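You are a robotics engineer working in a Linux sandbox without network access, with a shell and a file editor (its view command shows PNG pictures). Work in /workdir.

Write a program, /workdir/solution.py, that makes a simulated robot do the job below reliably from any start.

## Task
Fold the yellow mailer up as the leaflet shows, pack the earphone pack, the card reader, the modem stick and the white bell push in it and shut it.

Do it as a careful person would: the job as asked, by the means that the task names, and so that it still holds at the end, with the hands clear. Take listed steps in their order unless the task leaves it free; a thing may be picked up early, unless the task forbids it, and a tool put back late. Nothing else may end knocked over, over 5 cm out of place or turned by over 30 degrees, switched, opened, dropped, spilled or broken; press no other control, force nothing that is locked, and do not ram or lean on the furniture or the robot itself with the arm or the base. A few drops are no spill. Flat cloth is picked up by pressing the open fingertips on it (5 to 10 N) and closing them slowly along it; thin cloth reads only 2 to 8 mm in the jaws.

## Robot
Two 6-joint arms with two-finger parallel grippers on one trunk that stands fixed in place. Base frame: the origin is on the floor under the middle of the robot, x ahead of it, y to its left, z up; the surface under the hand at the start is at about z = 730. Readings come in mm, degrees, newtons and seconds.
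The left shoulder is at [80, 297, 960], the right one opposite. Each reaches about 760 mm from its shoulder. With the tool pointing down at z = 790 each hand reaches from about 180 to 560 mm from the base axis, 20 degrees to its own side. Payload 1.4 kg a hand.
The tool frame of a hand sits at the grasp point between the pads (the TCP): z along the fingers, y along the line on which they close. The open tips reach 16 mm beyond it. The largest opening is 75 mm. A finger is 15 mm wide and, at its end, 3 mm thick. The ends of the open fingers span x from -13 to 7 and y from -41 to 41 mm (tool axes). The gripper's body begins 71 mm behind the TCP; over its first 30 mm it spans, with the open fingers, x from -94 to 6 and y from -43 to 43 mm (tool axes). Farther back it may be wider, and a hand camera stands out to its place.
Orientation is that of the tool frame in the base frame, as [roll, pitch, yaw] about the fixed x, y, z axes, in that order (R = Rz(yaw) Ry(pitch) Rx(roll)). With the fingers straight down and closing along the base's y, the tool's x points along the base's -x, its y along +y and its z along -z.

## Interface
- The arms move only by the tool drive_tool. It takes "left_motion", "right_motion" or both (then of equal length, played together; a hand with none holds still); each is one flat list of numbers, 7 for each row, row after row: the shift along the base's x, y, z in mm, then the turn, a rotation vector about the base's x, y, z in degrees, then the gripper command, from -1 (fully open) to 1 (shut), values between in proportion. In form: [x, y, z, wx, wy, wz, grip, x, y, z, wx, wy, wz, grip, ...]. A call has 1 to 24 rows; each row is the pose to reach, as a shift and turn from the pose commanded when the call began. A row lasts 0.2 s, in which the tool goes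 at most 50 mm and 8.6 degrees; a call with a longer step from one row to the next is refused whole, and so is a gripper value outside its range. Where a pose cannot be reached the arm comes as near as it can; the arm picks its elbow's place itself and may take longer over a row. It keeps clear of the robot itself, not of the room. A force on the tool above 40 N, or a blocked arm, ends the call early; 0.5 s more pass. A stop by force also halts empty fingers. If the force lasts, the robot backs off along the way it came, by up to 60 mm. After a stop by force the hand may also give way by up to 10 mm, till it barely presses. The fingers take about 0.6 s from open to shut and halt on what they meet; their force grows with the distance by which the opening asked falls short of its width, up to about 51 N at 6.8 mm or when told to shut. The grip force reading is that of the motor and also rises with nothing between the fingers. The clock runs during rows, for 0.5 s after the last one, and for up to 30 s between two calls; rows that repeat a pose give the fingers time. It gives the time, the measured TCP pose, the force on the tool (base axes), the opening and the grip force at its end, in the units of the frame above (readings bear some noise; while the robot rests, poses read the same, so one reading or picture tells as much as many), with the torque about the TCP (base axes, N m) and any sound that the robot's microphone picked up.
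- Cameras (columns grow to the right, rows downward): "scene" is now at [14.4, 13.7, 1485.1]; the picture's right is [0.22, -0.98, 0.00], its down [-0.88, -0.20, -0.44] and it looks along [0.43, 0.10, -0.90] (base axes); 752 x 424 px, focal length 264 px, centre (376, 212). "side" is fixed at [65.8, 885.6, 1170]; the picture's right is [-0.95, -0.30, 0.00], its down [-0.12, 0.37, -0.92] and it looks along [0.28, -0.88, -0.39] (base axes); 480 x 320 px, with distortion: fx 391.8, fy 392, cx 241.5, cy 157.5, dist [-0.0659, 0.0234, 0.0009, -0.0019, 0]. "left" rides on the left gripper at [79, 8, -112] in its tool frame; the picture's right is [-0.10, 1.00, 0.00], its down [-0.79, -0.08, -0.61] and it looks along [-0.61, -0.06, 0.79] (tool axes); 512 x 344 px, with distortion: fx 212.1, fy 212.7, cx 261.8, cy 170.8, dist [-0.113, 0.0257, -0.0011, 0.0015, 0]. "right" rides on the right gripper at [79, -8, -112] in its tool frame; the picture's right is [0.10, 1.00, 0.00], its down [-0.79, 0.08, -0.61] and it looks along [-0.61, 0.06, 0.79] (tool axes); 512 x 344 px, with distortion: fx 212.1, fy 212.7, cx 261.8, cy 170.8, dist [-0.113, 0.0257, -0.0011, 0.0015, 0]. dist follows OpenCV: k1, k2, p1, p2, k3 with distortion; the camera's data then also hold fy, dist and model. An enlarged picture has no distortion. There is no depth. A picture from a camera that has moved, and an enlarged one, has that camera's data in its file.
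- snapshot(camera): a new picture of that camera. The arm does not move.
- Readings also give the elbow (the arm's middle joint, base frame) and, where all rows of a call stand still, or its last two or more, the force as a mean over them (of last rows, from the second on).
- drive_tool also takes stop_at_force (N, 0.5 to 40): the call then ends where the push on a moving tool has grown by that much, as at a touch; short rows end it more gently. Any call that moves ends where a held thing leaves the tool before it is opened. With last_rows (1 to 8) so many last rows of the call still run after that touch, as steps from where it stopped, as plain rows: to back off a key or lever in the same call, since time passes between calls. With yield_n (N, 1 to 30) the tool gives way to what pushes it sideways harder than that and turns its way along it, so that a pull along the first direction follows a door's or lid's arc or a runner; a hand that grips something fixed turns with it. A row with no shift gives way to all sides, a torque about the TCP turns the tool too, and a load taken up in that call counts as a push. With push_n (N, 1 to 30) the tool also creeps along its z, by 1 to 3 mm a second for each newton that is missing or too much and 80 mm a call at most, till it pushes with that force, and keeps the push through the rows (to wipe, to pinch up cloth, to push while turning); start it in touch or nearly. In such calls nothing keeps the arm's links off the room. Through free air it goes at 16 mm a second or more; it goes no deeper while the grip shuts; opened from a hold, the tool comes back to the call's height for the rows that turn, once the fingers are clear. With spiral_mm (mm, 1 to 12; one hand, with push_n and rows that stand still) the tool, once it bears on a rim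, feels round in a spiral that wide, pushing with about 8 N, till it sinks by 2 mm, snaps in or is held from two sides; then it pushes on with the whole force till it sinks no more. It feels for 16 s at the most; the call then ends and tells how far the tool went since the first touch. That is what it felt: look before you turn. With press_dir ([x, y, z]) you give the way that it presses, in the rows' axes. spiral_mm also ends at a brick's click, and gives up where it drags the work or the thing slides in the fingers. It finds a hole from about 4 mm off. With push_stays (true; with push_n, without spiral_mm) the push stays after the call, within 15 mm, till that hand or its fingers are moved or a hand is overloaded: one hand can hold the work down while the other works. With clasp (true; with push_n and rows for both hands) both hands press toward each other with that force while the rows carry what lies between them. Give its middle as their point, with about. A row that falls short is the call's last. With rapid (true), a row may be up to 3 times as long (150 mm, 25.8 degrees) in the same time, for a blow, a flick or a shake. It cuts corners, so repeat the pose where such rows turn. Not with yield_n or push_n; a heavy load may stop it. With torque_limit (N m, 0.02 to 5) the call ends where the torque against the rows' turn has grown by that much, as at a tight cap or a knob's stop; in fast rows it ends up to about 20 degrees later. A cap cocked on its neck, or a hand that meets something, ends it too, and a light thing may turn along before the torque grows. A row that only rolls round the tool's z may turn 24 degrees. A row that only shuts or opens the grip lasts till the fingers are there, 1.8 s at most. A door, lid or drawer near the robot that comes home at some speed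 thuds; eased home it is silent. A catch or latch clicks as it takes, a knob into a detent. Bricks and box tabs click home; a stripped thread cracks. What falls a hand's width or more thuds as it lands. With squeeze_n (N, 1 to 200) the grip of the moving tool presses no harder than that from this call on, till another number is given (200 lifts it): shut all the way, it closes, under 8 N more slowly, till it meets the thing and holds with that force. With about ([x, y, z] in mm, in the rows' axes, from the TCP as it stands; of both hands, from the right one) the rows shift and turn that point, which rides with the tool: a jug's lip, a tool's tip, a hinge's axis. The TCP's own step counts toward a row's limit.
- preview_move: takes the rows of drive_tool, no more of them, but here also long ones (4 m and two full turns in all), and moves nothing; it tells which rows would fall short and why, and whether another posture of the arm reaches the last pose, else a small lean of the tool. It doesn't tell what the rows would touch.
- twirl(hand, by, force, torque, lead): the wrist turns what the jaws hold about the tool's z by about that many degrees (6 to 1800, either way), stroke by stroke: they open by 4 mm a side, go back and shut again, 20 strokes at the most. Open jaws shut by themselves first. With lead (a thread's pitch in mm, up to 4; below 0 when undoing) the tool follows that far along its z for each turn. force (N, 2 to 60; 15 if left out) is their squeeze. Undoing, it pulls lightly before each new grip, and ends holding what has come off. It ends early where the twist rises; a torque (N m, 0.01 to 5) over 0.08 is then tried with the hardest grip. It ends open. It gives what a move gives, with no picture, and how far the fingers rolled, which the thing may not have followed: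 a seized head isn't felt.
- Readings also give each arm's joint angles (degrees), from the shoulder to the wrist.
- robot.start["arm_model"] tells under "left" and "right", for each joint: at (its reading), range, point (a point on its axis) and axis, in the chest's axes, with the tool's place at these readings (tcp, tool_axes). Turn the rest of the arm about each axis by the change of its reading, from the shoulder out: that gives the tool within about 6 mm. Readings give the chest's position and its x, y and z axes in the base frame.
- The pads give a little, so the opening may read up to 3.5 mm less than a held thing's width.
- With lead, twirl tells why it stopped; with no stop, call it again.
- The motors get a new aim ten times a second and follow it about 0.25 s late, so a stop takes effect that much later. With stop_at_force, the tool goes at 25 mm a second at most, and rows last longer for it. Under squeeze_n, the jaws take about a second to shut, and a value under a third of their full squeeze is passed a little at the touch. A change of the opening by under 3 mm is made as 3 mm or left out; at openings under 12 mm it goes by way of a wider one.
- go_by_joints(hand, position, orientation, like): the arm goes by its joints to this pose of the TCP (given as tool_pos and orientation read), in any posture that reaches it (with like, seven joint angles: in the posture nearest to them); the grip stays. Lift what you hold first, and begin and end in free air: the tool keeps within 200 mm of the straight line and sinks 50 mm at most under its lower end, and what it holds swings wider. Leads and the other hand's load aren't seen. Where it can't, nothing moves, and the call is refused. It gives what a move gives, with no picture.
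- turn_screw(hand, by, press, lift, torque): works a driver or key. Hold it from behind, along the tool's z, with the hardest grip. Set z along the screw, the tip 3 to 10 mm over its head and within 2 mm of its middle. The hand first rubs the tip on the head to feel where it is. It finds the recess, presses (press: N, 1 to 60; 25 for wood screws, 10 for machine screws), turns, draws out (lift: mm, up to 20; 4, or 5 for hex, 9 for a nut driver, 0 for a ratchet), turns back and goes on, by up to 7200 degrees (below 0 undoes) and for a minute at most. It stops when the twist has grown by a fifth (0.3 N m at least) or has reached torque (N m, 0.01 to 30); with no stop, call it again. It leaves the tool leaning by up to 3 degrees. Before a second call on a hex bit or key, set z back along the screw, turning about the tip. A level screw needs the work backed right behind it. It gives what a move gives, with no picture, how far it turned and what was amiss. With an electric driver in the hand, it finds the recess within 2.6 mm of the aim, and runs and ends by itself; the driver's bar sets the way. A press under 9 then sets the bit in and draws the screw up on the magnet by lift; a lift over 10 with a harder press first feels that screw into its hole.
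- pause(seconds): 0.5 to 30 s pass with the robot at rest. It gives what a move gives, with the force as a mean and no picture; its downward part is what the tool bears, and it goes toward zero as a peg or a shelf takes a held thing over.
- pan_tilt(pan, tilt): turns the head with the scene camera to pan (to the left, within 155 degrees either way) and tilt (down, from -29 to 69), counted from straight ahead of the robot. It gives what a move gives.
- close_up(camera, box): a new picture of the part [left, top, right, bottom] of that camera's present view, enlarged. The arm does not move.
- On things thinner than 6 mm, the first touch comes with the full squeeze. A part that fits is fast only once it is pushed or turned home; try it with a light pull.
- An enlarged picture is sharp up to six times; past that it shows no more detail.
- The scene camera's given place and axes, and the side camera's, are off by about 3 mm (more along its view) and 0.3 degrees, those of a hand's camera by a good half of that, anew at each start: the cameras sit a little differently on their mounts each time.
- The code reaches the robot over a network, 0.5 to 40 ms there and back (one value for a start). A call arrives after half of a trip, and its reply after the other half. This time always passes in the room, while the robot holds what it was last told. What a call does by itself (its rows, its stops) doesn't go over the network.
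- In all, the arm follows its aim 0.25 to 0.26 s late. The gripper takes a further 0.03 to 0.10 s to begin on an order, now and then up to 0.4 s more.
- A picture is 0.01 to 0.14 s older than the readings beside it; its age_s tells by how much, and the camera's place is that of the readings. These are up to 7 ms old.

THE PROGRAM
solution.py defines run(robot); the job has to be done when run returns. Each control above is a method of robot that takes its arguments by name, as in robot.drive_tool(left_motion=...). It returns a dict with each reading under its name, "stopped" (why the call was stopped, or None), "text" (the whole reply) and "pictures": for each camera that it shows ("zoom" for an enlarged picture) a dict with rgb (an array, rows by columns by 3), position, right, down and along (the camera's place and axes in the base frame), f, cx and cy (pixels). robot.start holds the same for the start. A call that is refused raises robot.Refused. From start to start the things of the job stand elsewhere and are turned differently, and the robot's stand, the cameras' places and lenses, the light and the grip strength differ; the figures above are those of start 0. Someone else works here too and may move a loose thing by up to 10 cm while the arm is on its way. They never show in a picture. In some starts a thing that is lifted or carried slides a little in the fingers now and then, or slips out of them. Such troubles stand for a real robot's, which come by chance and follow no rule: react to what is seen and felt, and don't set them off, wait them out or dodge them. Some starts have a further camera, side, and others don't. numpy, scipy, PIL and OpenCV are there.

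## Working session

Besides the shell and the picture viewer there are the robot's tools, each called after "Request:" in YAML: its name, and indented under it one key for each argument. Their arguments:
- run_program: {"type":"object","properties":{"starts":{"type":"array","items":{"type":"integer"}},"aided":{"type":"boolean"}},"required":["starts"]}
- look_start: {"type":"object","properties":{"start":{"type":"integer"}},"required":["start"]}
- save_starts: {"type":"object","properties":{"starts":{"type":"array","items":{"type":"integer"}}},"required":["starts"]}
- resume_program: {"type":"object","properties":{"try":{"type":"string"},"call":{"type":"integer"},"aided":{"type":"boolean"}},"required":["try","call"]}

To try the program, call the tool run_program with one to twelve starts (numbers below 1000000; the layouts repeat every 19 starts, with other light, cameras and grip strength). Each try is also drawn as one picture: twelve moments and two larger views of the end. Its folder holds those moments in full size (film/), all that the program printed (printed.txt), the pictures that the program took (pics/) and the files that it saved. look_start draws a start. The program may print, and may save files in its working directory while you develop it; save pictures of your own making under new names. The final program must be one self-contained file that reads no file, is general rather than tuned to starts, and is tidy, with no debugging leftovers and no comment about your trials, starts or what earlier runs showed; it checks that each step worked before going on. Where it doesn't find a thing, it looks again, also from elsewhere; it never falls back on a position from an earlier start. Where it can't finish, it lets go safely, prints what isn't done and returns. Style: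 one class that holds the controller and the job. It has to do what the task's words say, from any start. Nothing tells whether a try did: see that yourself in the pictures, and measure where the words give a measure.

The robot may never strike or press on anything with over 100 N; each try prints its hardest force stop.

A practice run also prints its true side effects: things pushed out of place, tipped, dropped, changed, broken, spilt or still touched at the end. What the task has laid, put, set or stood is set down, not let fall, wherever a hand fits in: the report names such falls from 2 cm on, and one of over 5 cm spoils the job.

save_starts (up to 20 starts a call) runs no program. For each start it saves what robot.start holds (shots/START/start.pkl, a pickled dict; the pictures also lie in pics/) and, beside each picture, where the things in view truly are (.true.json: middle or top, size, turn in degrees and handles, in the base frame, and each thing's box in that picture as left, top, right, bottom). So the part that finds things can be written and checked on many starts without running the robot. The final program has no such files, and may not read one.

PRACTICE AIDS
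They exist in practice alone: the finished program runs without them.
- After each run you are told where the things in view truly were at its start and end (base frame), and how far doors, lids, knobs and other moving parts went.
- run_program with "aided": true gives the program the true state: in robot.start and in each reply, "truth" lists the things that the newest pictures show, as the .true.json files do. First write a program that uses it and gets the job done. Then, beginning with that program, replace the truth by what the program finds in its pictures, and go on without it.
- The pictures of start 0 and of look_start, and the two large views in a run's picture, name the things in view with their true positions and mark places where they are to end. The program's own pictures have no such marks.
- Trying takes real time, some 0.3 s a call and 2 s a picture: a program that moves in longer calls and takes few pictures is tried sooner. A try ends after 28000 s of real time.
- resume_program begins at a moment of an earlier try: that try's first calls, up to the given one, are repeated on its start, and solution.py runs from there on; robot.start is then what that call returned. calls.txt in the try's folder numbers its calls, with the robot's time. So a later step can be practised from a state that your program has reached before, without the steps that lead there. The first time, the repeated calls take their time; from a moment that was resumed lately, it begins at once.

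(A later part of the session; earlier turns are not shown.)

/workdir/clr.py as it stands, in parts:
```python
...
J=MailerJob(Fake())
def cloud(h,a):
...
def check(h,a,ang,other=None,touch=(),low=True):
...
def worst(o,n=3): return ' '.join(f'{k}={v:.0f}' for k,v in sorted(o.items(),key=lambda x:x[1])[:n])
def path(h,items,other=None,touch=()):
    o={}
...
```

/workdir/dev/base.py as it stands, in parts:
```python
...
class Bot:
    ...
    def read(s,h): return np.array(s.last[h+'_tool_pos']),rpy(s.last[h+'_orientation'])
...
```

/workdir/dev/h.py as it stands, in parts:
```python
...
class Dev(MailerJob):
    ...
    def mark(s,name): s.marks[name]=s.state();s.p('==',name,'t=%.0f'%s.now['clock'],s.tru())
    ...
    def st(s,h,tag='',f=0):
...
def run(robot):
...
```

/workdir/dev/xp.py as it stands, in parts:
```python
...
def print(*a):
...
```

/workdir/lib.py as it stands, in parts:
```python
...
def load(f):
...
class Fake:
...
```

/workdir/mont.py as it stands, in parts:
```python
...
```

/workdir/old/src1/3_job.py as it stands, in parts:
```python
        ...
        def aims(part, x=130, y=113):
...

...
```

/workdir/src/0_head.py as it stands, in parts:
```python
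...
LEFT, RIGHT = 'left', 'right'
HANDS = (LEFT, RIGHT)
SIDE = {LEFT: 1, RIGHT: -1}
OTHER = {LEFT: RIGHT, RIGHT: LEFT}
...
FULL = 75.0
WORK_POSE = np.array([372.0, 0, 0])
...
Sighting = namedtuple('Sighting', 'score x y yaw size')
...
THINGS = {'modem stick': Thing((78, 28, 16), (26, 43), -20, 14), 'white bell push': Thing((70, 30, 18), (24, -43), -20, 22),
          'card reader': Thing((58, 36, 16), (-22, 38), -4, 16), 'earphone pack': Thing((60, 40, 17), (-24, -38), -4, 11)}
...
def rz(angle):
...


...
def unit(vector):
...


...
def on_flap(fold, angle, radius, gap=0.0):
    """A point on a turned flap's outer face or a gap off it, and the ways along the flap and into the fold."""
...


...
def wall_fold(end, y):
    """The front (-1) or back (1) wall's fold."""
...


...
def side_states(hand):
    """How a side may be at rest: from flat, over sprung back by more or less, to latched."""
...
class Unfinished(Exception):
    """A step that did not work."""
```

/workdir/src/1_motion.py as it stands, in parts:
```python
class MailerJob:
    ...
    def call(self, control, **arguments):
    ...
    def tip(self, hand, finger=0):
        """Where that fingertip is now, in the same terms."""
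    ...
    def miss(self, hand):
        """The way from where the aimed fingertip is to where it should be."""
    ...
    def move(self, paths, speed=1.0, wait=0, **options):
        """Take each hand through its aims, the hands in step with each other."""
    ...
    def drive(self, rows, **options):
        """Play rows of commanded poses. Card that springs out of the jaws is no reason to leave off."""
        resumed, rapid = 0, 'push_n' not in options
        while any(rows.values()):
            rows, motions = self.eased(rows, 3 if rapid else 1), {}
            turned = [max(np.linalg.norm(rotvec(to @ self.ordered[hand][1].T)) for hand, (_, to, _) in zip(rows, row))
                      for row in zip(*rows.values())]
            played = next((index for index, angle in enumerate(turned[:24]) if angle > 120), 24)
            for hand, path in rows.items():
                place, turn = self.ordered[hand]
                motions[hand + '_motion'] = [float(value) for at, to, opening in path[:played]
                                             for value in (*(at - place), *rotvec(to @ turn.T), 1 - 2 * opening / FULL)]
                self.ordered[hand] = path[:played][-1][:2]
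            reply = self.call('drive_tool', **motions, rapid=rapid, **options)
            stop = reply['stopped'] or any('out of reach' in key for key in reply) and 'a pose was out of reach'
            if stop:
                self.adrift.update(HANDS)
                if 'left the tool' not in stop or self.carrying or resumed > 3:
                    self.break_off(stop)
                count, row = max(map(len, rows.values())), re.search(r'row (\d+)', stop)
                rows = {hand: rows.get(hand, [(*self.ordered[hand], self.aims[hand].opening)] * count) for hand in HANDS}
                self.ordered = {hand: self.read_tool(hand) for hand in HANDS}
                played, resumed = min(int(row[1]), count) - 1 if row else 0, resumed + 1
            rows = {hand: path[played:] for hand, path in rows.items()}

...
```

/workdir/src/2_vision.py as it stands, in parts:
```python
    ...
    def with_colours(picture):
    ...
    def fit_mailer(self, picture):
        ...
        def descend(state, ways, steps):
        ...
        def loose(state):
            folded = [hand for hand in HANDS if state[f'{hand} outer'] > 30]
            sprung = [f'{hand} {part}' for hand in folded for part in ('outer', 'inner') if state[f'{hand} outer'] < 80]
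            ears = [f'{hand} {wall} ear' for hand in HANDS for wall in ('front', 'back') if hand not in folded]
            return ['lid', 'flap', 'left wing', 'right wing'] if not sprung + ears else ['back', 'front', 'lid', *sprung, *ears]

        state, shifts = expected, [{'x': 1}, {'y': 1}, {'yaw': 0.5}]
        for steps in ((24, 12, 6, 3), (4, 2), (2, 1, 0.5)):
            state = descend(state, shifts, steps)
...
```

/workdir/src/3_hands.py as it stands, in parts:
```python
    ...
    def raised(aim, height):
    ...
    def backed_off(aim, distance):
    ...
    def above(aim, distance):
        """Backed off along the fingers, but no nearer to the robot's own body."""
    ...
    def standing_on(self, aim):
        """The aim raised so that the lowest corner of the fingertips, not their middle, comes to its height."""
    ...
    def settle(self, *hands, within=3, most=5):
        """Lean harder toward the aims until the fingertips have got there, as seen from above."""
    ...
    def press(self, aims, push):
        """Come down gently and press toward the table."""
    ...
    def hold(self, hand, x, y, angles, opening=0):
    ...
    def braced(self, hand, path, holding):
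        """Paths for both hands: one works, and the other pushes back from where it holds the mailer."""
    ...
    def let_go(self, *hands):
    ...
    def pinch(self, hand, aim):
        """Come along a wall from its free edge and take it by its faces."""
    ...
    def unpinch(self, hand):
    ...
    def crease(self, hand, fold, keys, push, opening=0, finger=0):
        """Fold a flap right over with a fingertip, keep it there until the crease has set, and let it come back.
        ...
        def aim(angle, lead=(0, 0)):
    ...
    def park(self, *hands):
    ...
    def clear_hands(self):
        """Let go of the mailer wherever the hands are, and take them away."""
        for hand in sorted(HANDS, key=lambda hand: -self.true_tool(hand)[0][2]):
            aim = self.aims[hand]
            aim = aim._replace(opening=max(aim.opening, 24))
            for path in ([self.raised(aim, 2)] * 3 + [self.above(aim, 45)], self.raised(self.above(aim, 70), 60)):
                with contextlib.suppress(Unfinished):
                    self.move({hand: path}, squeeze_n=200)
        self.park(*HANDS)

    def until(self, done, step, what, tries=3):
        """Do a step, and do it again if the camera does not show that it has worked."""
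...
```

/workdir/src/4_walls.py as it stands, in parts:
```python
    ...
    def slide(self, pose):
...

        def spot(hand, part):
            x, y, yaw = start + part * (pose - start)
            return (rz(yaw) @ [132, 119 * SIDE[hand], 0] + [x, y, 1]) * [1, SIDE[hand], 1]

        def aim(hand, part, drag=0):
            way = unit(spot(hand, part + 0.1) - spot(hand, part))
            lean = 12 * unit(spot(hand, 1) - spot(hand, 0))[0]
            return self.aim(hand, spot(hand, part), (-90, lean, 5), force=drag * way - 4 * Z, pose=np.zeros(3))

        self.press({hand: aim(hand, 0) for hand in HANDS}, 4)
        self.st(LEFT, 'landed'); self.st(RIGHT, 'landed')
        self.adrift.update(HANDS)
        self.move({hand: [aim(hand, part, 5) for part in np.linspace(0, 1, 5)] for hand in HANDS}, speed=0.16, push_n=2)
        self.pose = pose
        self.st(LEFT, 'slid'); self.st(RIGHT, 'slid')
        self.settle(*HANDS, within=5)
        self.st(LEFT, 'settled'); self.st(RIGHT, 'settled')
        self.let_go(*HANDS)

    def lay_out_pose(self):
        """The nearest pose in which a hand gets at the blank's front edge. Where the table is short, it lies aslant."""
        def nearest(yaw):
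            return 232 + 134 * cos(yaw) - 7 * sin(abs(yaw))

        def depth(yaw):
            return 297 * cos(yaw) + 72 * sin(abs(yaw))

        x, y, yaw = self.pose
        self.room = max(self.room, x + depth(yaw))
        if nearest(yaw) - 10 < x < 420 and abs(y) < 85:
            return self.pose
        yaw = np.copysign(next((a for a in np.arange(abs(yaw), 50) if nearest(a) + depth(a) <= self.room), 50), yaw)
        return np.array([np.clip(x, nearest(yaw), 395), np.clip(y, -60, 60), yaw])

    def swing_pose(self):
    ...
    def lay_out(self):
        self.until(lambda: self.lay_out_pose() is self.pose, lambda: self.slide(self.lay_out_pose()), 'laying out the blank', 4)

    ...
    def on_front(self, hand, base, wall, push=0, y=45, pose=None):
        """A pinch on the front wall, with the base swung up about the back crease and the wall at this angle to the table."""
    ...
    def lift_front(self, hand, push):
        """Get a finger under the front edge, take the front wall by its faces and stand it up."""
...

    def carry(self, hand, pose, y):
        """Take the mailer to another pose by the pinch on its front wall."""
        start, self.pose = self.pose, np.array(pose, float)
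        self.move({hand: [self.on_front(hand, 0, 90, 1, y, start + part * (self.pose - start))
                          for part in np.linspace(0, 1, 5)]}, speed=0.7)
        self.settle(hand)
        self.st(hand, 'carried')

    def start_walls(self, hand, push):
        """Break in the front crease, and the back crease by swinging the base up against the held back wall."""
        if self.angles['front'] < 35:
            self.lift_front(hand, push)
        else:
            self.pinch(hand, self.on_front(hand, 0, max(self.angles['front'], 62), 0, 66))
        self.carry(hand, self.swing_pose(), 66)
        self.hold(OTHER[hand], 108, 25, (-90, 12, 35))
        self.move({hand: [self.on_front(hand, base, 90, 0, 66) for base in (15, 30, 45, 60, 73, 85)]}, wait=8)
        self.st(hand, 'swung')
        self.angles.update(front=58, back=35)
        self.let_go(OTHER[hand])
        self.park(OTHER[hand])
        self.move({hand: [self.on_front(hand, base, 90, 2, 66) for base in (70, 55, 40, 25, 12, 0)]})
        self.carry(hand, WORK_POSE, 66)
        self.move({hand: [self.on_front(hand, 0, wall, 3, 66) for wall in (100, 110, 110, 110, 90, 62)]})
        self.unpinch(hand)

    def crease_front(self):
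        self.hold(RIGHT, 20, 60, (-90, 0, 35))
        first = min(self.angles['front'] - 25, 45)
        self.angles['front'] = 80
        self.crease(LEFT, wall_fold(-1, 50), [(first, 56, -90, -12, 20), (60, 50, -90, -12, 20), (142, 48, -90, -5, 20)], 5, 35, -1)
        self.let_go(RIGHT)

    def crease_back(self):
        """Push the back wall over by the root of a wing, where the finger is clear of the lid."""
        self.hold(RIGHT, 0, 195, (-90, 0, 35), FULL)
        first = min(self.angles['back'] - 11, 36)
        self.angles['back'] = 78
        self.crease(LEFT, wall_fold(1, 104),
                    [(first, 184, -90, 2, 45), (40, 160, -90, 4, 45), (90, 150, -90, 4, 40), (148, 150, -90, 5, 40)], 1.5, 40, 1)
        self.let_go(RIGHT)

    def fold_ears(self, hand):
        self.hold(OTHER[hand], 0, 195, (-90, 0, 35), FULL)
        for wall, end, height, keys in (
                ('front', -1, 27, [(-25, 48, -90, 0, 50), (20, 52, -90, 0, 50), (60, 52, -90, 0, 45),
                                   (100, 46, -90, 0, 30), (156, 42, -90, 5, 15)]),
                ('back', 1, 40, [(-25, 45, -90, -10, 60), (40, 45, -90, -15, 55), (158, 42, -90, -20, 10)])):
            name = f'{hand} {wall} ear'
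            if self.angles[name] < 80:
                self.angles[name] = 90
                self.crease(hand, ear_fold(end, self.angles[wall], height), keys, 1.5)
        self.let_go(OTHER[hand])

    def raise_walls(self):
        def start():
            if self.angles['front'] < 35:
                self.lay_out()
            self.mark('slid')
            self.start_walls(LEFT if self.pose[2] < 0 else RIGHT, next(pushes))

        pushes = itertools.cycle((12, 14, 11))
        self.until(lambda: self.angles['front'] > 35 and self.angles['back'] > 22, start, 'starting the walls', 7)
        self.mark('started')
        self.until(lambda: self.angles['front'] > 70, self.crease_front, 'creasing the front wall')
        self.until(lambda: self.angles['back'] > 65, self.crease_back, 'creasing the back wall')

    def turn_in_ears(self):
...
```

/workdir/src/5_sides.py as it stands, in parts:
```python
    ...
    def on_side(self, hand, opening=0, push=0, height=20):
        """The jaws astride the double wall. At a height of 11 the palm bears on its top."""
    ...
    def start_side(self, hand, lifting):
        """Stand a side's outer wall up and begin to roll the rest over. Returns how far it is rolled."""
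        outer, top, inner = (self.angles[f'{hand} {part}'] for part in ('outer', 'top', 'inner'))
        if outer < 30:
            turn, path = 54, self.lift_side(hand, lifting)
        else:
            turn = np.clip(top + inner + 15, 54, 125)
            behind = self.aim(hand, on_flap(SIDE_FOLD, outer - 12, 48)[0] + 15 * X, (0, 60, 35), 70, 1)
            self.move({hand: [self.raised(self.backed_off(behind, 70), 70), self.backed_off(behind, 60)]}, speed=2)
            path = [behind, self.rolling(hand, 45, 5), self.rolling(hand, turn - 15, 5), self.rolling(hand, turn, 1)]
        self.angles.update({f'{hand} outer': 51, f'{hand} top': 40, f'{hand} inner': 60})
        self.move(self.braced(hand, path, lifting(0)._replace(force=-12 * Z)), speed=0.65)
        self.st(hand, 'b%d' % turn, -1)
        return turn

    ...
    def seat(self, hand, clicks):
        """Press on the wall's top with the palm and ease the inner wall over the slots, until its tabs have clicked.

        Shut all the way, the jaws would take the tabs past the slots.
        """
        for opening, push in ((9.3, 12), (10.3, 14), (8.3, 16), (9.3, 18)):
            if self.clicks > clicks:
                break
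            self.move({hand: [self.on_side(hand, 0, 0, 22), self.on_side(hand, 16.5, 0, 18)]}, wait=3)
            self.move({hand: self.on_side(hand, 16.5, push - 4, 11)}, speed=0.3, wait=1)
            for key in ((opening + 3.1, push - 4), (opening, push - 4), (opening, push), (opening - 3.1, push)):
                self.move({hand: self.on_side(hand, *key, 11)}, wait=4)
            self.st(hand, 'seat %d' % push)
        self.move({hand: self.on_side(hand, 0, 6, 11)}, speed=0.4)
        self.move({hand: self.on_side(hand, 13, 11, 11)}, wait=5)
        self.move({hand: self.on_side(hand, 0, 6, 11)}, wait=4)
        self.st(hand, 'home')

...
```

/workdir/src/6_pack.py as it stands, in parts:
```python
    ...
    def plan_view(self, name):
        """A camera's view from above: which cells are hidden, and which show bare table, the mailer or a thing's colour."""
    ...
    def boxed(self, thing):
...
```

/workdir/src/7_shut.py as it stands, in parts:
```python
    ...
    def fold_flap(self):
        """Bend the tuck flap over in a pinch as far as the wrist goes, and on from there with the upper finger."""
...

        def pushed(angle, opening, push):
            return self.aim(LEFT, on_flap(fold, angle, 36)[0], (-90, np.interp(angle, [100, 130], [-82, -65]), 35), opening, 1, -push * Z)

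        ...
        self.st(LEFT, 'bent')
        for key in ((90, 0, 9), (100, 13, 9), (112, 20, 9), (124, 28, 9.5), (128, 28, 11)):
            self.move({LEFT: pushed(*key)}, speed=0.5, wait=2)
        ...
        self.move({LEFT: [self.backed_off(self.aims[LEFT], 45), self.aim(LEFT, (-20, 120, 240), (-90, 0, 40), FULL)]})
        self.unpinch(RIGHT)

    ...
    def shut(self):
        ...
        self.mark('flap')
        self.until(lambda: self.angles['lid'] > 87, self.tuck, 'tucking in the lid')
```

```bash
cd /workdir && cat > /tmp/c1.py <<'E'
import sys;sys.path.insert(0,'/workdir')
from clr import *
LAY={0:(350,101,-24),1:(362,-62,7),2:(393,-27,13),3:(341,69,14),4:(409,-74,-5),5:(239,-113,-38),6:(389,-10,-1),7:(236,-48,-25),8:(277,9,-23),9:(321,44,-15),10:(386,-26,5),11:(320,154,-12),12:(413,63,18),13:(453,-25,27),14:(384,-153,-34),15:(385,-77,7),16:(379,17,-32),17:(308,-35,0),18:(261,-26,-13)}
if __name__=='__main__':
  for p in((453,-25,27),(470,0,0),(470,-60,10),(460,80,-20),(413,63,18)):
    J.pose=np.array(p,float);h=LEFT if p[2]>=0 else RIGHT
    print(p,worst(check(h,J.standing_on(J.aim(h,(108,25,3),(-90,12,35))),{}),2),'jl',cloud(h,J.aim(h,(108,25,3),(-90,12,35)))[1:])
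  J.pose=WORK_POSE.copy()
  for x in(20,10,0):
    a=J.standing_on(J.aim(RIGHT,(x,60,3),(-90,0,35)));A=dict(back=80,lid=3,front=55)
    print('hold',x,worst(path(RIGHT,[(J.above(a,d),A) for d in(0,30,70,110)],touch=('base',))))
    for ang,r,t in((30,56,-12),(60,50,-12),(100,49,-8),(140,48,-5)):
        b=J.aim(LEFT,on_flap(wall_fold(-1,50),ang,r)[0],(-90,t,20),35,-1)
        print('  ',ang,worst(check(LEFT,b,A|dict(front=max(ang,55)),a,('front',))))
  for k,p in LAY.items():
    J.pose=np.array(p,float);J.room=595;q=J.lay_out_pose()
    if q is J.pose:continue
    o=''
    for pose in(J.pose,q):
      aa={h:J.aim(h,(136,126,1),(-105,0,10),pose=pose) for h in HANDS}
      for h in HANDS:
        c=check(h,aa[h],{},aa[OTHER[h]]);o+=' | %s jl%.0f s%.0f h%.0f'%(h[0],c['jl'],min(v for n,v in c.items() if 'slab' in n),c['hands'])
    print(k,p,q.round(),o)
E
python3 /tmp/c1.py; python3 - <<'E'
import json,glob
for k in range(19):
    T={}
    for f in glob.glob(f'/workdir/shots/{k}/pics/*.true.json'):
        d=json.load(open(f));d=d if isinstance(d,list) else d.get('things',d)
        for t in d:T[t['name']]=t
    print(k,' '.join('%s(%d,%d)'%(n[0],*T[n].get('centre',T[n].get('top'))[:2]) for n in('modem stick','white bell push','card reader','earphone pack') if n in T))
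E
```

```text
(453, -25, 27) root/lid=35 root/back=37 jl (array([ 20.1,  63. ,  65.9,  30.2,  59. , -33.2]), np.float64(45.94395532028052))
(470, 0, 0) jl=-99 root/lid=35 jl (array([ 20.4,  84.1,  22.2,  69.3,  53.4, -64.1]), -99)
(470, -60, 10) jl=-99 root/lid=35 jl (array([ 24.3,  86.4,  17.9,  61.6,  55.4, -47.3]), -99)
(460, 80, -20) jl=6 root/lid=35 jl (array([ 25.7,  82.5,  26.1,  51.4,  58.5, -34.8]), np.float64(6.108158685210043))
(413, 63, 18) root/lid=35 root/back=37 jl (array([ 12.6,  57. ,  77.1,  35.6,  54.5, -52.4]), np.float64(50.41208421059927))
hold 20 arm/lid=4 arm/right wing=5 arm/flap=5
   30 root/front=26 body/slab=30 root/slab=31
   60 hands=17 root/front=29 root/left front ear=38
   100 hands=10 root/front=29 root/left front ear=39
   140 hands=3 root/front=37 root/lid=43
hold 10 arm/right wing=10 arm/lid=14 arm/flap=15
   30 hands=23 root/front=26 body/slab=30
   60 hands=12 root/front=29 root/left front ear=38
   100 hands=9 root/front=29 root/left front ear=39
   140 hands=2 root/front=37 root/lid=43
hold 0 arm/right wing=16 arm/lid=24 arm/flap=25
   30 hands=15 root/front=26 body/slab=30
   60 hands=10 root/front=29 root/left front ear=38
   100 hands=9 root/front=29 root/left front ear=39
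   140 hands=2 root/front=37 root/lid=43
0 (350, 101, -24) [350.  60. -25.]  | l jl5 s196 h62 | r jl51 s197 h62 | l jl8 s182 h62 | r jl54 s194 h62
3 (341, 69, 14) [348.  60.  27.]  | l jl38 s216 h62 | r jl18 s145 h62 | l jl51 s185 h62 | r jl-99 s87 h62
5 (239, -113, -38) [325. -60. -43.]  | l jl-99 s88 h62 | r jl22 s22 h62 | l jl-99 s73 h62 | r jl41 s84 h62
7 (236, -48, -25) [325. -48. -43.]  | l jl27 s150 h62 | r jl34 s79 h62 | l jl-99 s81 h62 | r jl41 s84 h62
8 (277, 9, -23) [325.   9. -43.]  | l jl19 s190 h62 | r jl52 s127 h62 | l jl-99 s108 h62 | r jl46 s84 h62
9 (321, 44, -15) [339.  44. -34.]  | l jl19 s208 h62 | r jl53 s197 h62 | l jl4 s164 h62 | r jl62 s142 h62
11 (320, 154, -12) [338.  60. -35.]  | l jl7 s223 h62 | r jl41 s179 h62 | l jl2 s172 h62 | r jl62 s136 h62
13 (453, -25, 27) [395. -25.  27.]  | l jl38 s199 h62 | r jl-99 s142 h62 | l jl50 s213 h62 | r jl-99 s117 h62
14 (384, -153, -34) [384. -60. -34.]  | l jl-99 s83 h62 | r jl42 s187 h62 | l jl-99 s120 h62 | r jl56 s187 h62
17 (308, -35, 0) [330. -35.  40.]  | l jl41 s203 h62 | r jl32 s203 h62 | l jl53 s103 h62 | r jl1 s152 h62
18 (261, -26, -13) [325. -26. -43.]  | l jl32 s168 h62 | r jl48 s140 h62 | l jl-99 s96 h62 | r jl43 s84 h62
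0 m(354,401) w(247,320) c(410,-378) e(523,-226)
1 m(595,179) w(476,193) c(473,-358) e(345,-421)
2 m(506,327) w(399,404) c(565,-293) e(358,-360)
3 m(464,338) w(566,408) c(558,-220) e(355,-269)
4 m(370,271) w(521,169) c(438,-457) e(264,-315)
5 m(391,305) w(287,239) c(185,-451) e(518,-387)
6 m(475,277) w(624,239) c(543,-234) e(549,-370)
7 m(410,236) w(465,358) c(200,-342) e(321,-312)
8 m(587,292) w(393,301) c(295,-327) e(411,-306)
9 m(501,260) w(260,365) c(554,-252) e(381,-282)
10 m(561,332) w(293,274) c(569,-214) e(257,-233)
11 m(529,350) w(459,457) c(497,-76) e(459,-227)
12 m(415,426) w(542,350) c(517,-279) e(655,-254)
13 m(498,336) w(698,233) c(541,-305) e(639,-379)
14 m(512,214) w(391,333) c(362,-412) e(453,-464)
15 m(676,110) w(494,168) c(579,-275) e(651,-327)
16 m(435,344) w(458,445) c(449,-277) e(562,-298)
17 m(305,356) w(408,220) c(516,-239) e(434,-368)
18 m(444,311) w(278,375) c(540,-300) e(531,-455)
```

```bash
cd /workdir && cp -r src old/src067 && python3 - <<'E'
import re
def sub(f,a,b,n=1):
    s=open('src/'+f).read();assert s.count(a)>=1,(f,a);open('src/'+f,'w').write(s.replace(a,b) if n==0 else s.replace(a,b,n))
# --- motion
sub('1_motion.py',"""            stop = reply['stopped'] or any('out of reach' in key for key in reply) and 'a pose was out of reach'
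            if stop:
                self.adrift.update(HANDS)
                if""","""            short = [int(mm) + int(degrees) for mm, degrees in re.findall(r'short by (\\d+) mm and (\\d+) deg', reply['text'])]
            stop = reply['stopped'] or max(short, default=0) > 10 and 'a pose was out of reach'
            if stop or short:
                self.adrift.update(HANDS)
            if stop:
                if""")
# --- hands
sub('3_hands.py',"""            aim = aim._replace(opening=max(aim.opening, 24))
""","""            if self.now[hand + '_opening'] > 1:
                aim = aim._replace(opening=max(aim.opening, self.now[hand + '_opening'] + 6, 24))
""")
# --- walls
s=open('src/4_walls.py').read()
a=s.index("        def spot(hand, part):");b=s.index("    def lay_out_pose")
s=s[:a]+'''        def spot(hand, part):
            x, y, yaw = start + part * (pose - start)
            return (rz(yaw) @ [135, 126 * SIDE[hand], 0] + [x, y, 1]) * [1, SIDE[hand], 1]

        def aim(hand, part, drag=0):
            way = unit(spot(hand, part + 0.1) - spot(hand, part))
            yaw = max(SIDE[hand] * (start + part * (pose - start))[2] - 105, -112)
            tilt = 12 * unit(spot(hand, 1) - spot(hand, 0))[0]
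            return self.aim(hand, spot(hand, part) + 2 * drag * way, (yaw, tilt, 5), force=drag * way - 4 * Z, pose=np.zeros(3))

        self.press({hand: aim(hand, 0) for hand in HANDS}, 4)
        self.st(LEFT, 'landed'); self.st(RIGHT, 'landed')
        self.adrift.update(HANDS)
        self.move({hand: [aim(hand, part, 5) for part in np.linspace(0, 1, 5)] for hand in HANDS}, speed=0.16, push_n=2)
        self.pose = pose
        self.st(LEFT, 'slid'); self.st(RIGHT, 'slid')
        self.settle(*HANDS, within=14)
        self.st(LEFT, 'settled'); self.st(RIGHT, 'settled')
        self.let_go(*HANDS)

'''+s[b:]
open('src/4_walls.py','w').write(s)
sub('4_walls.py',"if nearest(yaw) - 10 < x < 420 and","if nearest(yaw) - 10 < x < 435 + abs(yaw) and")
sub('4_walls.py',"np.clip(x, nearest(yaw), 395)","np.clip(x, nearest(yaw), 410 + abs(yaw))")
sub('4_walls.py',"'laying out the blank', 4)","'laying out the blank', 6)")
s=open('src/4_walls.py').read()
a=s.index("    def carry(");b=s.index("    def fold_ears")
s=s[:a]+'''    def carry(self, hand, pose, y):
        """Take the mailer to another pose by the pinch on its front wall, which is lifted just off the table."""
        start, self.pose = self.pose, np.array(pose, float)
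        lift = np.clip(self.tip(hand)[2] - 30, 4, 14)
        self.move({hand: [self.raised(self.on_front(hand, 0, 90, 0, y, start + part * (self.pose - start)), lift)
                          for part in np.linspace(0, 1, 5)]}, speed=0.7)
        self.settle(hand)
        self.move({hand: self.raised(self.aims[hand], -9)._replace(force=self.aims[hand].force)}, speed=0.2)
        self.st(hand, 'carried')

    def start_walls(self, hand, push):
        """Break in the front crease, and the back crease by swinging the base up against the held back wall."""
        if self.angles['front'] < 35:
            self.lift_front(hand, push)
        else:
            self.pinch(hand, self.on_front(hand, 0, max(self.angles['front'], 62), 0, 66))
        self.carry(hand, self.swing_pose(), 66)
        self.hold(OTHER[hand], 108, 25, (-90, 12, 35))
        self.move({hand: [self.on_front(hand, base, 90, 0, 66) for base in (15, 30, 45, 60, 73, 85)]}, wait=8)
        self.st(hand, 'swung')
        self.angles.update(front=56, back=28)
        self.let_go(OTHER[hand])
        self.park(OTHER[hand])
        self.move({hand: [self.on_front(hand, base, 90, 0, 66) for base in (70, 55, 40, 25, 12)]})
        self.move({hand: self.on_front(hand, 0, 90, 1, 66)}, speed=0.2)
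        self.carry(hand, WORK_POSE, 66)
        self.move({hand: [self.on_front(hand, 0, wall, 3, 66) for wall in (100, 110, 110, 110, 90, 62)]})
        self.unpinch(hand)

    def crease_back(self):
        """Push the back wall over by the root of a wing, where the finger is clear of the lid."""
        self.hold(RIGHT, 0, 195, (-90, 0, 35), FULL)
        first = min(self.angles['back'] - 11, 36)
        self.angles['back'] = 78
        self.crease(LEFT, wall_fold(1, 104),
                    [(first, 184, -90, 2, 45), (40, 160, -90, 4, 45), (90, 150, -90, 4, 40), (141, 135, -90, 5, 40)], 1.5, 40, 1)
        self.let_go(RIGHT)

    def crease_front(self):
        self.hold(RIGHT, 14, 62, (-90, -4, 35))
        first = min(self.angles['front'] - 25, 45)
        self.angles['front'] = 80
        self.crease(LEFT, wall_fold(-1, 50), [(first, 56, -90, -12, 20), (60, 50, -90, -12, 20), (142, 48, -90, -7, 20)], 5, 35, -1)
        self.let_go(RIGHT)

'''+s[b:]
s=s.replace("""        self.until(lambda: self.angles['front'] > 35 and self.angles['back'] > 22, start, 'starting the walls', 7)
        self.mark('started')
        self.until(lambda: self.angles['front'] > 70, self.crease_front, 'creasing the front wall')
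        self.until(lambda: self.angles['back'] > 65, self.crease_back, 'creasing the back wall')
""","""        self.until(lambda: self.angles['front'] > 35 and self.angles['back'] > 17, start, 'starting the walls', 7)
        self.mark('started')
        self.until(lambda: self.angles['back'] > 65, self.crease_back, 'creasing the back wall')
        self.until(lambda: self.angles['front'] > 70, self.crease_front, 'creasing the front wall')
""")
open('src/4_walls.py','w').write(s)
# --- sides
sub('5_sides.py',"""        self.move({hand: self.on_side(hand, 13, 11, 11)}, wait=5)
""","""        self.move({hand: self.on_side(hand, 13, 4, 11)}, wait=4)
        self.move({hand: self.on_side(hand, 13, 11, 11)}, speed=0.3, wait=1)
""")
sub('5_sides.py',"""        self.move(self.braced(hand, path, lifting(0)._replace(force=-12 * Z)), speed=0.65)
        self.st""","""        for leg in (path[:3], path[3:]):
            self.move(self.braced(hand, leg, lifting(0)._replace(force=-12 * Z)), speed=0.65)
            self.st(hand, 'miss %.0f' % np.linalg.norm(self.miss(hand)), -1)
            if np.linalg.norm(self.miss(hand)) > 25:
                raise Unfinished(f'the {hand} side has caught on something')
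        self.st""")
# --- vision
sub('2_vision.py',"""            return ['lid', 'flap', 'left wing', 'right wing'] if not sprung + ears else ['back', 'front', 'lid', *sprung, *ears]

        state, shifts = expected, [{'x': 1}, {'y': 1}, {'yaw': 0.5}]
""","""            walls = ['back', 'front', 'lid'][:2 + (state['back'] > 50)]
            return walls + sprung + ears if sprung + ears else ['lid', 'flap', 'left wing', 'right wing']

        shifts = [{'x': 1}, {'y': 1}, {'yaw': 0.5}]
        guesses = [[{}] + side_states(hand)[::6] * int(30 < expected[f'{hand} outer'] < 80) for hand in HANDS]
        state = min((descend(expected | left | right, shifts, (24, 12, 6)) for left, right in itertools.product(*guesses)), key=cost)
""")
# --- shut
s=open('src/7_shut.py').read()
a=s.index("        for key in ((90, 0, 9)");b=s.index("        self.unpinch(RIGHT)")
s=s[:a]+'''        for key in [(90, 0, 9), (100, 13, 8), (112, 20, 7.5)] + [(120, 26, push) for push in np.arange(7, 13, 0.6)]:
            self.move({LEFT: pushed(*key)}, speed=0.5, wait=2)
            self.st(LEFT, 'over %.1f' % key[2], 1)
            if self.tip(LEFT, 1)[2] < 170.5:
                break
        self.call('pause', seconds=5)
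        if self.tip(LEFT, 1)[2] > 150:
            path = [pushed(angle, 34, push) for angle, push in ((115, 6), (95, 3), (75, 0), (55, 0))]
        else:
            path = [self.aim(LEFT, (-35, 45, height), (-90, -65, 35), 26) for height in (self.tip(LEFT)[2], 190)]
        self.move({LEFT: path}, speed=0.6)
        self.move({LEFT: [self.backed_off(self.aims[LEFT], 45), self.aim(LEFT, (-20, 120, 240), (-90, 0, 40), FULL)]})
'''+s[b:]
s=s.replace("""            return self.aim(LEFT, on_flap(fold, angle, 36)[0], (-90, np.interp(angle, [100, 130], [-82, -65]), 35), opening, 1, -push * Z)""",
"""            tilt = np.interp(angle, [100, 130], [-82, -65])
            return self.aim(LEFT, on_flap(fold, angle, 36)[0], (-90, tilt, 35), opening, 1, (push / 8, 0, -push))""")
s=s.replace("self.angles['lid'] > 87, self.tuck","self.angles['lid'] > 84, self.tuck")
open('src/7_shut.py','w').write(s)
E
grep -h "out of reach" -r runs/06*/calls.txt | head -3 | cut -c1-400; python3 - <<'E'
import pickle,glob
seen=set()
for f in sorted(glob.glob('/workdir/runs/*/log.pkl')):
    try:L=pickle.load(open(f,'rb'));L=L['log'] if isinstance(L,dict) else L
    except Exception:continue
    for e in L:
        n=e.get('now',{}) if isinstance(e,dict) else {}
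        for k,v in n.items():
            if 'reach' in k or k=='stopped' and v:
                import re;t=re.sub(r'\d+','N',k+':'+str(v));t=re.sub(r'(N, )+','',t)
                if t not in seen:seen.add(t);print(f[14:17],k,'=>',str(v)[:260])
E
```

```text
012 stopped => stopped in row 3 (right hand): the force on the tool passed its limit at 40 N (the readings are from after the stop); the commanded pose is now the measured one
012 left hand out of reach, approached as far as the arm can => row 8 (row 8: the arm can't take that pose from this posture; short by 12.0 mm and 1.0 degrees)
018 left hand out of reach, approached as far as the arm can => row 8 (row 8: the arm would meet the other arm; short by 28.0 mm and 6.0 degrees)
023 right hand out of reach, approached as far as the arm can => row 1 (row 1: the arm would meet the other arm; short by 3.0 mm and 3.0 degrees)
025 right hand out of reach, approached as far as the arm can => row 16 (row 16: the arm would meet the robot's body; short by 10.0 mm and 3.0 degrees)
026 left hand out of reach, approached as far as the arm can => row 1 (row 1: the arm would meet the robot's body; short by 12.0 mm and 0.0 degrees)
036 stopped => stopped in row 1 (left hand): the held thing left the tool; the commanded pose is now the measured one
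041 stopped => stopped in row 10 (left hand): the force on the tool passed its limit at 58 N (the readings are from after the stop); the commanded pose is now the measured one
046 stopped => stopped in row 1 (right hand): the held thing left the tool; the commanded pose is now the measured one
065 stopped => stopped in row 3 (left hand): the arm was blocked (forearm on something outside); the commanded pose is now the measured one
```

```bash
cd /workdir && python3 - <<'E'
import pickle,glob,re
for f in sorted(glob.glob('/workdir/runs/*/log.pkl')):
    try:L=pickle.load(open(f,'rb'));L=L['log'] if isinstance(L,dict) else L
    except Exception:continue
    prev=0
    for e in L:
        n=e.get('now',{}) if isinstance(e,dict) else {}
        if not n:continue
        for k,v in n.items():
            if 'reach' in k and n['clock']!=prev:print(f[14:25],e.get('n'),'dt %.1f'%(n['clock']-prev),re.sub(r': .*;','',str(v))[:100])
        prev=n['clock']
E
sed -n '124,128p' runs/067_start5/calls.txt | cut -c1-200
```

```text
012_start6/ 39 dt 2.3 row 8 (row 8 short by 12.0 mm and 1.0 degrees)
018_start6/ 35 dt 2.6 row 8 (row 8 short by 28.0 mm and 6.0 degrees)
018_start6/ 37 dt 1.7 row 6 (row 6 short by 6.0 mm and 2.0 degrees)
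018_start6/ 38 dt 0.8 row 1 (row 1 short by 14.0 mm and 3.0 degrees)
018_start6/ 41 dt 1.2 row 1 (row 1 short by 7.0 mm and 3.0 degrees)
018_start6/ 42 dt 1.3 row 1 (row 1 short by 13.0 mm and 6.0 degrees)
018_start6/ 44 dt 1.3 row 1 (row 1 short by 3.0 mm and 0.0 degrees)
018_start6/ 45 dt 0.7 row 1 (row 1 short by 29.0 mm and 1.0 degrees)
022_start4/ 34 dt 2.6 row 8 (row 8 short by 6.0 mm and 1.0 degrees)
022_start4/ 36 dt 2.4 row 9 (row 9 short by 3.0 mm and 3.0 degrees)
022_start4/ 41 dt 2.3 row 9 (row 9 short by 3.0 mm and 4.0 degrees)
022_start4/ 46 dt 2.4 row 9 (row 9 short by 3.0 mm and 5.0 degrees)
022_start4/ 51 dt 2.2 row 8 (row 8 short by 3.0 mm and 3.0 degrees)
022_start4/ 56 dt 2.1 row 8 (row 8 short by 5.0 mm and 6.0 degrees)
023_start15 65 dt 0.7 row 1 (row 1 short by 3.0 mm and 3.0 degrees)
023_start15 66 dt 0.8 row 1 (row 1 short by 30.0 mm and 2.0 degrees)
023_start15 67 dt 0.7 row 1 (row 1 short by 22.0 mm and 2.0 degrees)
023_start15 68 dt 0.8 row 1 (row 1 short by 17.0 mm and 3.0 degrees)
023_start15 69 dt 0.7 row 1 (row 1 short by 15.0 mm and 4.0 degrees)
023_start15 70 dt 0.7 row 1 (row 1 short by 4.0 mm and 6.0 degrees)
025_start6/ 37 dt 3.8 row 16 (row 16 short by 10.0 mm and 3.0 degrees)
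025_start6/ 38 dt 1.3 row 4 (row 4 short by 23.0 mm and 1.0 degrees)
025_start6/ 39 dt 1.3 row 1 (row 1 short by 48.0 mm and 4.0 degrees)
025_start6/ 44 dt 2.8 row 11 (row 11 short by 9.0 mm and 3.0 degrees)
025_start6/ 45 dt 1.3 row 4 (row 4 short by 23.0 mm and 1.0 degrees)
025_start6/ 46 dt 1.3 row 1 (row 1 short by 44.0 mm and 4.0 degrees)
025_start6/ 51 dt 2.4 row 9 (row 9 short by 5.0 mm and 2.0 degrees)
025_start6/ 52 dt 1.3 row 4 (row 4 short by 23.0 mm and 1.0 degrees)
025_start6/ 53 dt 1.3 row 1 (row 1 short by 50.0 mm and 4.0 degrees)
026_start6/ 59 dt 0.8 row 1 (row 1 short by 12.0 mm and 0.0 degrees)
026_start6/ 60 dt 0.7 row 1 (row 1 short by 14.0 mm and 1.0 degrees)
026_start6/ 63 dt 0.7 row 1 (row 1 short by 19.0 mm and 3.0 degrees)
026_start6/ 64 dt 0.7 row 1 (row 1 short by 11.0 mm and 1.0 degrees)
026_start6/ 67 dt 0.7 row 1 (row 1 short by 25.0 mm and 4.0 degrees)
026_start6/ 68 dt 0.8 row 1 (row 1 short by 11.0 mm and 1.0 degrees)
029_start17 58 dt 0.7 row 1 (row 1 short by 11.0 mm and 0.0 degrees)
029_start17 59 dt 0.8 row 1 (row 1 short by 13.0 mm and 1.0 degrees)
029_start17 60 dt 0.8 row 1 (row 1 short by 8.0 mm and 1.0 degrees)
029_start17 63 dt 1.4 row 4 (row 4 short by 3.0 mm and 6.0 degrees)
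029_start17 83 dt 1.0 row 2 (row 2 short by 9.0 mm and 0.0 degrees)
029_start17 91 dt 1.7 row 6 (row 6 short by 22.0 mm and 7.0 degrees)
029_start17 92 dt 0.8 row 1 (row 1 short by 10.0 mm and 1.0 degrees)
029_start17 93 dt 0.7 row 1 (row 1 short by 24.0 mm and 2.0 degrees)
029_start7/ 58 dt 0.7 row 1 (row 1 short by 11.0 mm and 0.0 degrees)
029_start7/ 59 dt 0.8 row 1 (row 1 short by 14.0 mm and 1.0 degrees)
029_start7/ 60 dt 0.8 row 1 (row 1 short by 8.0 mm and 0.0 degrees)
029_start7/ 63 dt 1.3 row 4 (row 4 short by 2.0 mm and 4.0 degrees)
029_start7/ 83 dt 0.9 row 2 (row 2 short by 5.0 mm and 0.0 degrees)
029_start7/ 91 dt 1.6 row 5 (row 5 short by 10.0 mm and 2.0 degrees)
029_start7/ 92 dt 0.7 row 1 (row 1 short by 10.0 mm and 1.0 degrees)
029_start7/ 93 dt 0.8 row 1 (row 1 short by 23.0 mm and 2.0 degrees)
032_start6/ 146 dt 2.4 row 9 (row 9 short by 41.0 mm and 1.0 degrees)
032_start6/ 147 dt 0.8 row 1 (row 1 short by 10.0 mm and 1.0 degrees)
032_start6/ 148 dt 0.7 row 1 (row 1 short by 34.0 mm and 4.0 degrees)
032_start6/ 153 dt 0.7 row 1 (row 1 short by 7.0 mm and 1.0 degrees)
032_start6/ 155 dt 0.7 row 1 (row 1 short by 6.0 mm and 1.0 degrees)
032_start6/ 157 dt 0.7 row 1 (row 1 short by 5.0 mm and 1.0 degrees)
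032_start6/ 161 dt 0.9 row 2 (row 2 short by 16.0 mm and 3.0 degrees)
039_start6/ 157 dt 2.6 row 10 (row 10 short by 1.0 mm and 4.0 degrees)
047_start6/ 197 dt 1.2 row 3 (row 3 short by 18.0 mm and 0.0 degrees)
053_start6/ 313 dt 1.3 row 4 (row 4 short by 6.0 mm and 3.0 degrees)
054_start6/ 319 dt 1.9 row 4 (row 4 short by 7.0 mm and 4.0 degrees)
058_start7/ 78 dt 0.7 row 1 (row 1 short by 3.0 mm and 0.0 degrees)
060_start4/ 253 dt 0.8 row 1 (row 1 short by 24.0 mm and 4.0 degrees)
060_start4/ 254 dt 1.2 row 1 (row 1 short by 9.0 mm and 1.0 degrees)
067_start5/ 126 dt 1.6 row 5 (row 5 short by 0.0 mm and 0.0 degrees)
124 131.7 s drive_tool
125 132.5 s drive_tool
126 134.1 s drive_tool
127 135.6 s drive_tool
128 136.7 s drive_tool
```

```bash
cd /workdir && cp old/src067/1_motion.py src/1_motion.py && cat > ed.py <<'E'
def sub(f,a,b,n=1):
    import glob;f=glob.glob('/workdir/src/'+f+'*')[0];s=open(f).read();assert s.count(a)>=1,(f,a);open(f,'w').write(s.replace(a,b) if n==0 else s.replace(a,b,n))
def cut(f,a,b,new):
    import glob;f=glob.glob('/workdir/src/'+f+'*')[0];s=open(f).read();i=s.index(a);j=s.index(b,i) if b else len(s);open(f,'w').write(s[:i]+new+s[j:])
E
cat ti.py; cat > /tmp/t5.py <<'E'
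exec(open('/workdir/lib.py').read())
# in-box / all plan pictures of the runs, against the truth
import collections
class O(MailerJob):
    def trued(s,c):return s.pic
def items(run):
    D=pickle.load(open(run+'/log.pkl','rb'));TT={}
    for e in D['log']:
        for t in e.get('truth') or []:
            if t['name'] in THINGS:TT[t['name']]=t
        if 'pic' in e and 'look' not in e['pic']:
            p=dict(D['pics'][e['pic']]);p['rgb']=cv2.imdecode(np.frombuffer(p.pop('jpg'),np.uint8),1)[:,:,::-1].copy()
            yield e,MailerJob.with_colours(p),dict(TT)
def one(run):
    s=O(Fake());out=[]
    for e,p,TT in items(run):
        s.now=e['now'];s.pic=p;s.pose=e['pose'];s.angles=e['angles'];plan=s.plan_view(e['camera'])
        seen=s.sightings(plan) if hasattr(s,'sightings') else {n:s.spot(plan,n) for n in THINGS}
        for n in THINGS:
            t=TT.get(n);g=seen.get(n)
            if not t:continue
            b=s.boxed(Sighting(0,*t['centre'][:2],0,THINGS[n].size))
            out.append((run[-11:],e['n'],e['camera'],n,b,g and (g.score,g.x-t['centre'][0],g.y-t['centre'][1],(g.yaw-t['yaw']+90)%180-90,g.size!=THINGS[n].size)))
    return out
if __name__=='__main__':
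    from multiprocessing import Pool
    R=sum(Pool(6).map(one,[d for k in sys.argv[1:] for d in sorted(glob.glob('/workdir/runs/'+k+'*'))]),[])
    for n in THINGS:
        for cam in('scene','hand'):
            for b in(0,1):
                r=[x for x in R if x[3]==n and (x[2]=='scene')==(cam=='scene') and x[4]==b];g=np.array([x[5] for x in r if x[5]],float).reshape(-1,5)
                bad=(np.hypot(g[:,1],g[:,2])>12)|(g[:,4]>0)|(abs(g[:,3])>12)
                if len(g):print(n[:5],cam,'box' if b else 'table',len(g),'/',len(r),'score',np.round(np.percentile(g[~bad,0],[0,50])*100) if (~bad).any() else '','err',g[~bad,1:4].mean(0),g[~bad,1:4].std(0),'bad',bad.sum(),[(x[0],x[1],round(x[5][0],2)) for x,bb in zip([x for x in r if x[5]],bad) if bb][:2])
E
cp /tmp/t5.py tp.py; nproc; OMP_NUM_THREADS=1 python3 tp.py 067 2>&1 | grep -v Warn
```

```text
exec(open('lib.py').read())
import time
s=MailerJob(Fake())
def one(f):
    s=MailerJob(Fake(int(f.split('/')[1])));p=load(f);T=json.load(open(f[:-4]+'.true.json'));T={t['name']:t for t in (T if isinstance(T,list) else T['things'])}
    t0=time.time();plan=s.plan_view(p);o=f.split('/')[1]+f[-8:-4]
    for n in THINGS:
        g=s.spot(plan,n);t=T.get(n)
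        if g and t and np.hypot(g.x-t['centre'][0],g.y-t['centre'][1])<60:o+=' %s %.2f(%d,%d,%d)%s'%(n[0],g.score,g.x-t['centre'][0],g.y-t['centre'][1],(g.yaw-t['yaw']+90)%180-90,'S' if g.size!=THINGS[n].size else '')
        elif g:o+=' %s FALSE%.2f(%d,%d)%s'%(n[0],g.score,g.x,g.y,'!' if t else '')
        elif t:o+=' %s MISS'%n[0]
    return o+' %.1fs'%(time.time()-t0)
for k in range(19):
    for f in glob.glob(f'shots/{k}/pics/*{sys.argv[1]}.png'):print(one(f))
2
  if len(g):print(n[:5],cam,'box' if b else 'table',len(g),'/',len(r),'score',np.round(np.percentile(g[~bad,0],[0,50])*100) if (~bad).any() else '','err',g[~bad,1:4].mean(0),g[~bad,1:4].std(0),'bad',bad.sum(),[(x[0],x[1],round(x[5][0],2)) for x,bb in zip([x for x in r if x[5]],bad) if bb][:2])
  ret = um.true_divide(
  ret = _var(a, axis=axis, dtype=dtype, out=out, ddof=ddof,
  arrmean = um.true_divide(arrmean, div, out=arrmean,
  ret = um.true_divide(
modem scene table 73 / 73 score [54. 68.] err [-2.2 -1.2 -1.7] [3.  3.8 5.4] bad 11 [('067_start15', 32, np.float64(0.61)), ('067_start15', 33, np.float64(0.61))]
modem scene box 42 / 42 score [44. 51.] err [3.1 0.2 5.4] [2.1 2.5 3.7] bad 11 [('/067_start6', 346, np.float64(0.53)), ('/067_start6', 347, np.float64(0.53))]
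modem hand table 10 / 22 score [60. 70.] err [ 1.3 -0.4 -0.6] [4.2 5.  2.8] bad 3 [('067_start15', 65, np.float64(0.75)), ('/067_start5', 36, np.float64(0.41))]
modem hand box 3 / 50 score  err [nan nan nan] [nan nan nan] bad 3 [('/067_start5', 420, np.float64(0.42)), ('/067_start6', 391, np.float64(0.43))]
white scene table 79 / 79 score [72. 86.] err [-2.6 -2.7 -0.1] [2.1 1.5 0.9] bad 14 [('067_start11', 32, np.float64(0.46)), ('067_start11', 33, np.float64(0.46))]
white scene box 27 / 36 score [62. 80.] err [ 0.6 -0.5 -0.8] [2.2 1.4 1.7] bad 0 []
white hand table 12 / 25 score [56. 83.] err [-1.7 -0.3  0. ] [2.6 3.1 1.3] bad 0 []
white hand box 3 / 47 score [66. 66.] err [-0.7 -1.  -0.3] [0.5 0.  1.2] bad 0 []
card  scene table 67 / 88 score [66. 75.] err [ 2.  -2.5  0.1] [2.7 1.8 4.4] bad 0 []
card  scene box 27 / 27 score [65. 68.] err [ 4.  -1.1  1.7] [1.6 1.4 4.2] bad 0 []
card  hand table 9 / 36 score [70. 75.] err [-1.5 -0.5  1.4] [3.7 2.1 2.2] bad 1 [('/067_start0', 353, np.float64(0.58))]
card  hand box 5 / 36 score [41. 44.] err [ 2.7 -3.3  4.7] [0.9 5.9 7.6] bad 2 [('/067_start6', 466, np.float64(0.42)), ('/067_start6', 546, np.float64(0.42))]
earph scene table 94 / 94 score [56. 64.] err [-0.2 -2.5  0.8] [1.8 1.5 6.6] bad 14 [('/067_start0', 58, np.float64(0.65)), ('/067_start0', 295, np.float64(0.65))]
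earph scene box 4 / 21 score  err [nan nan nan] [nan nan nan] bad 4 [('/067_start0', 394, np.float64(0.5)), ('/067_start5', 467, np.float64(0.48))]
earph hand table 17 / 39 score [57. 72.] err [ 0.6 -1.6  1.8] [2.8 1.4 2.3] bad 4 [('067_start11', 43, np.float64(0.43)), ('067_start11', 56, np.float64(0.43))]
earph hand box 3 / 33 score  err [nan nan nan] [nan nan nan] bad 3 [('/067_start6', 466, np.float64(0.44)), ('/067_start6', 512, np.float64(0.46))]
```

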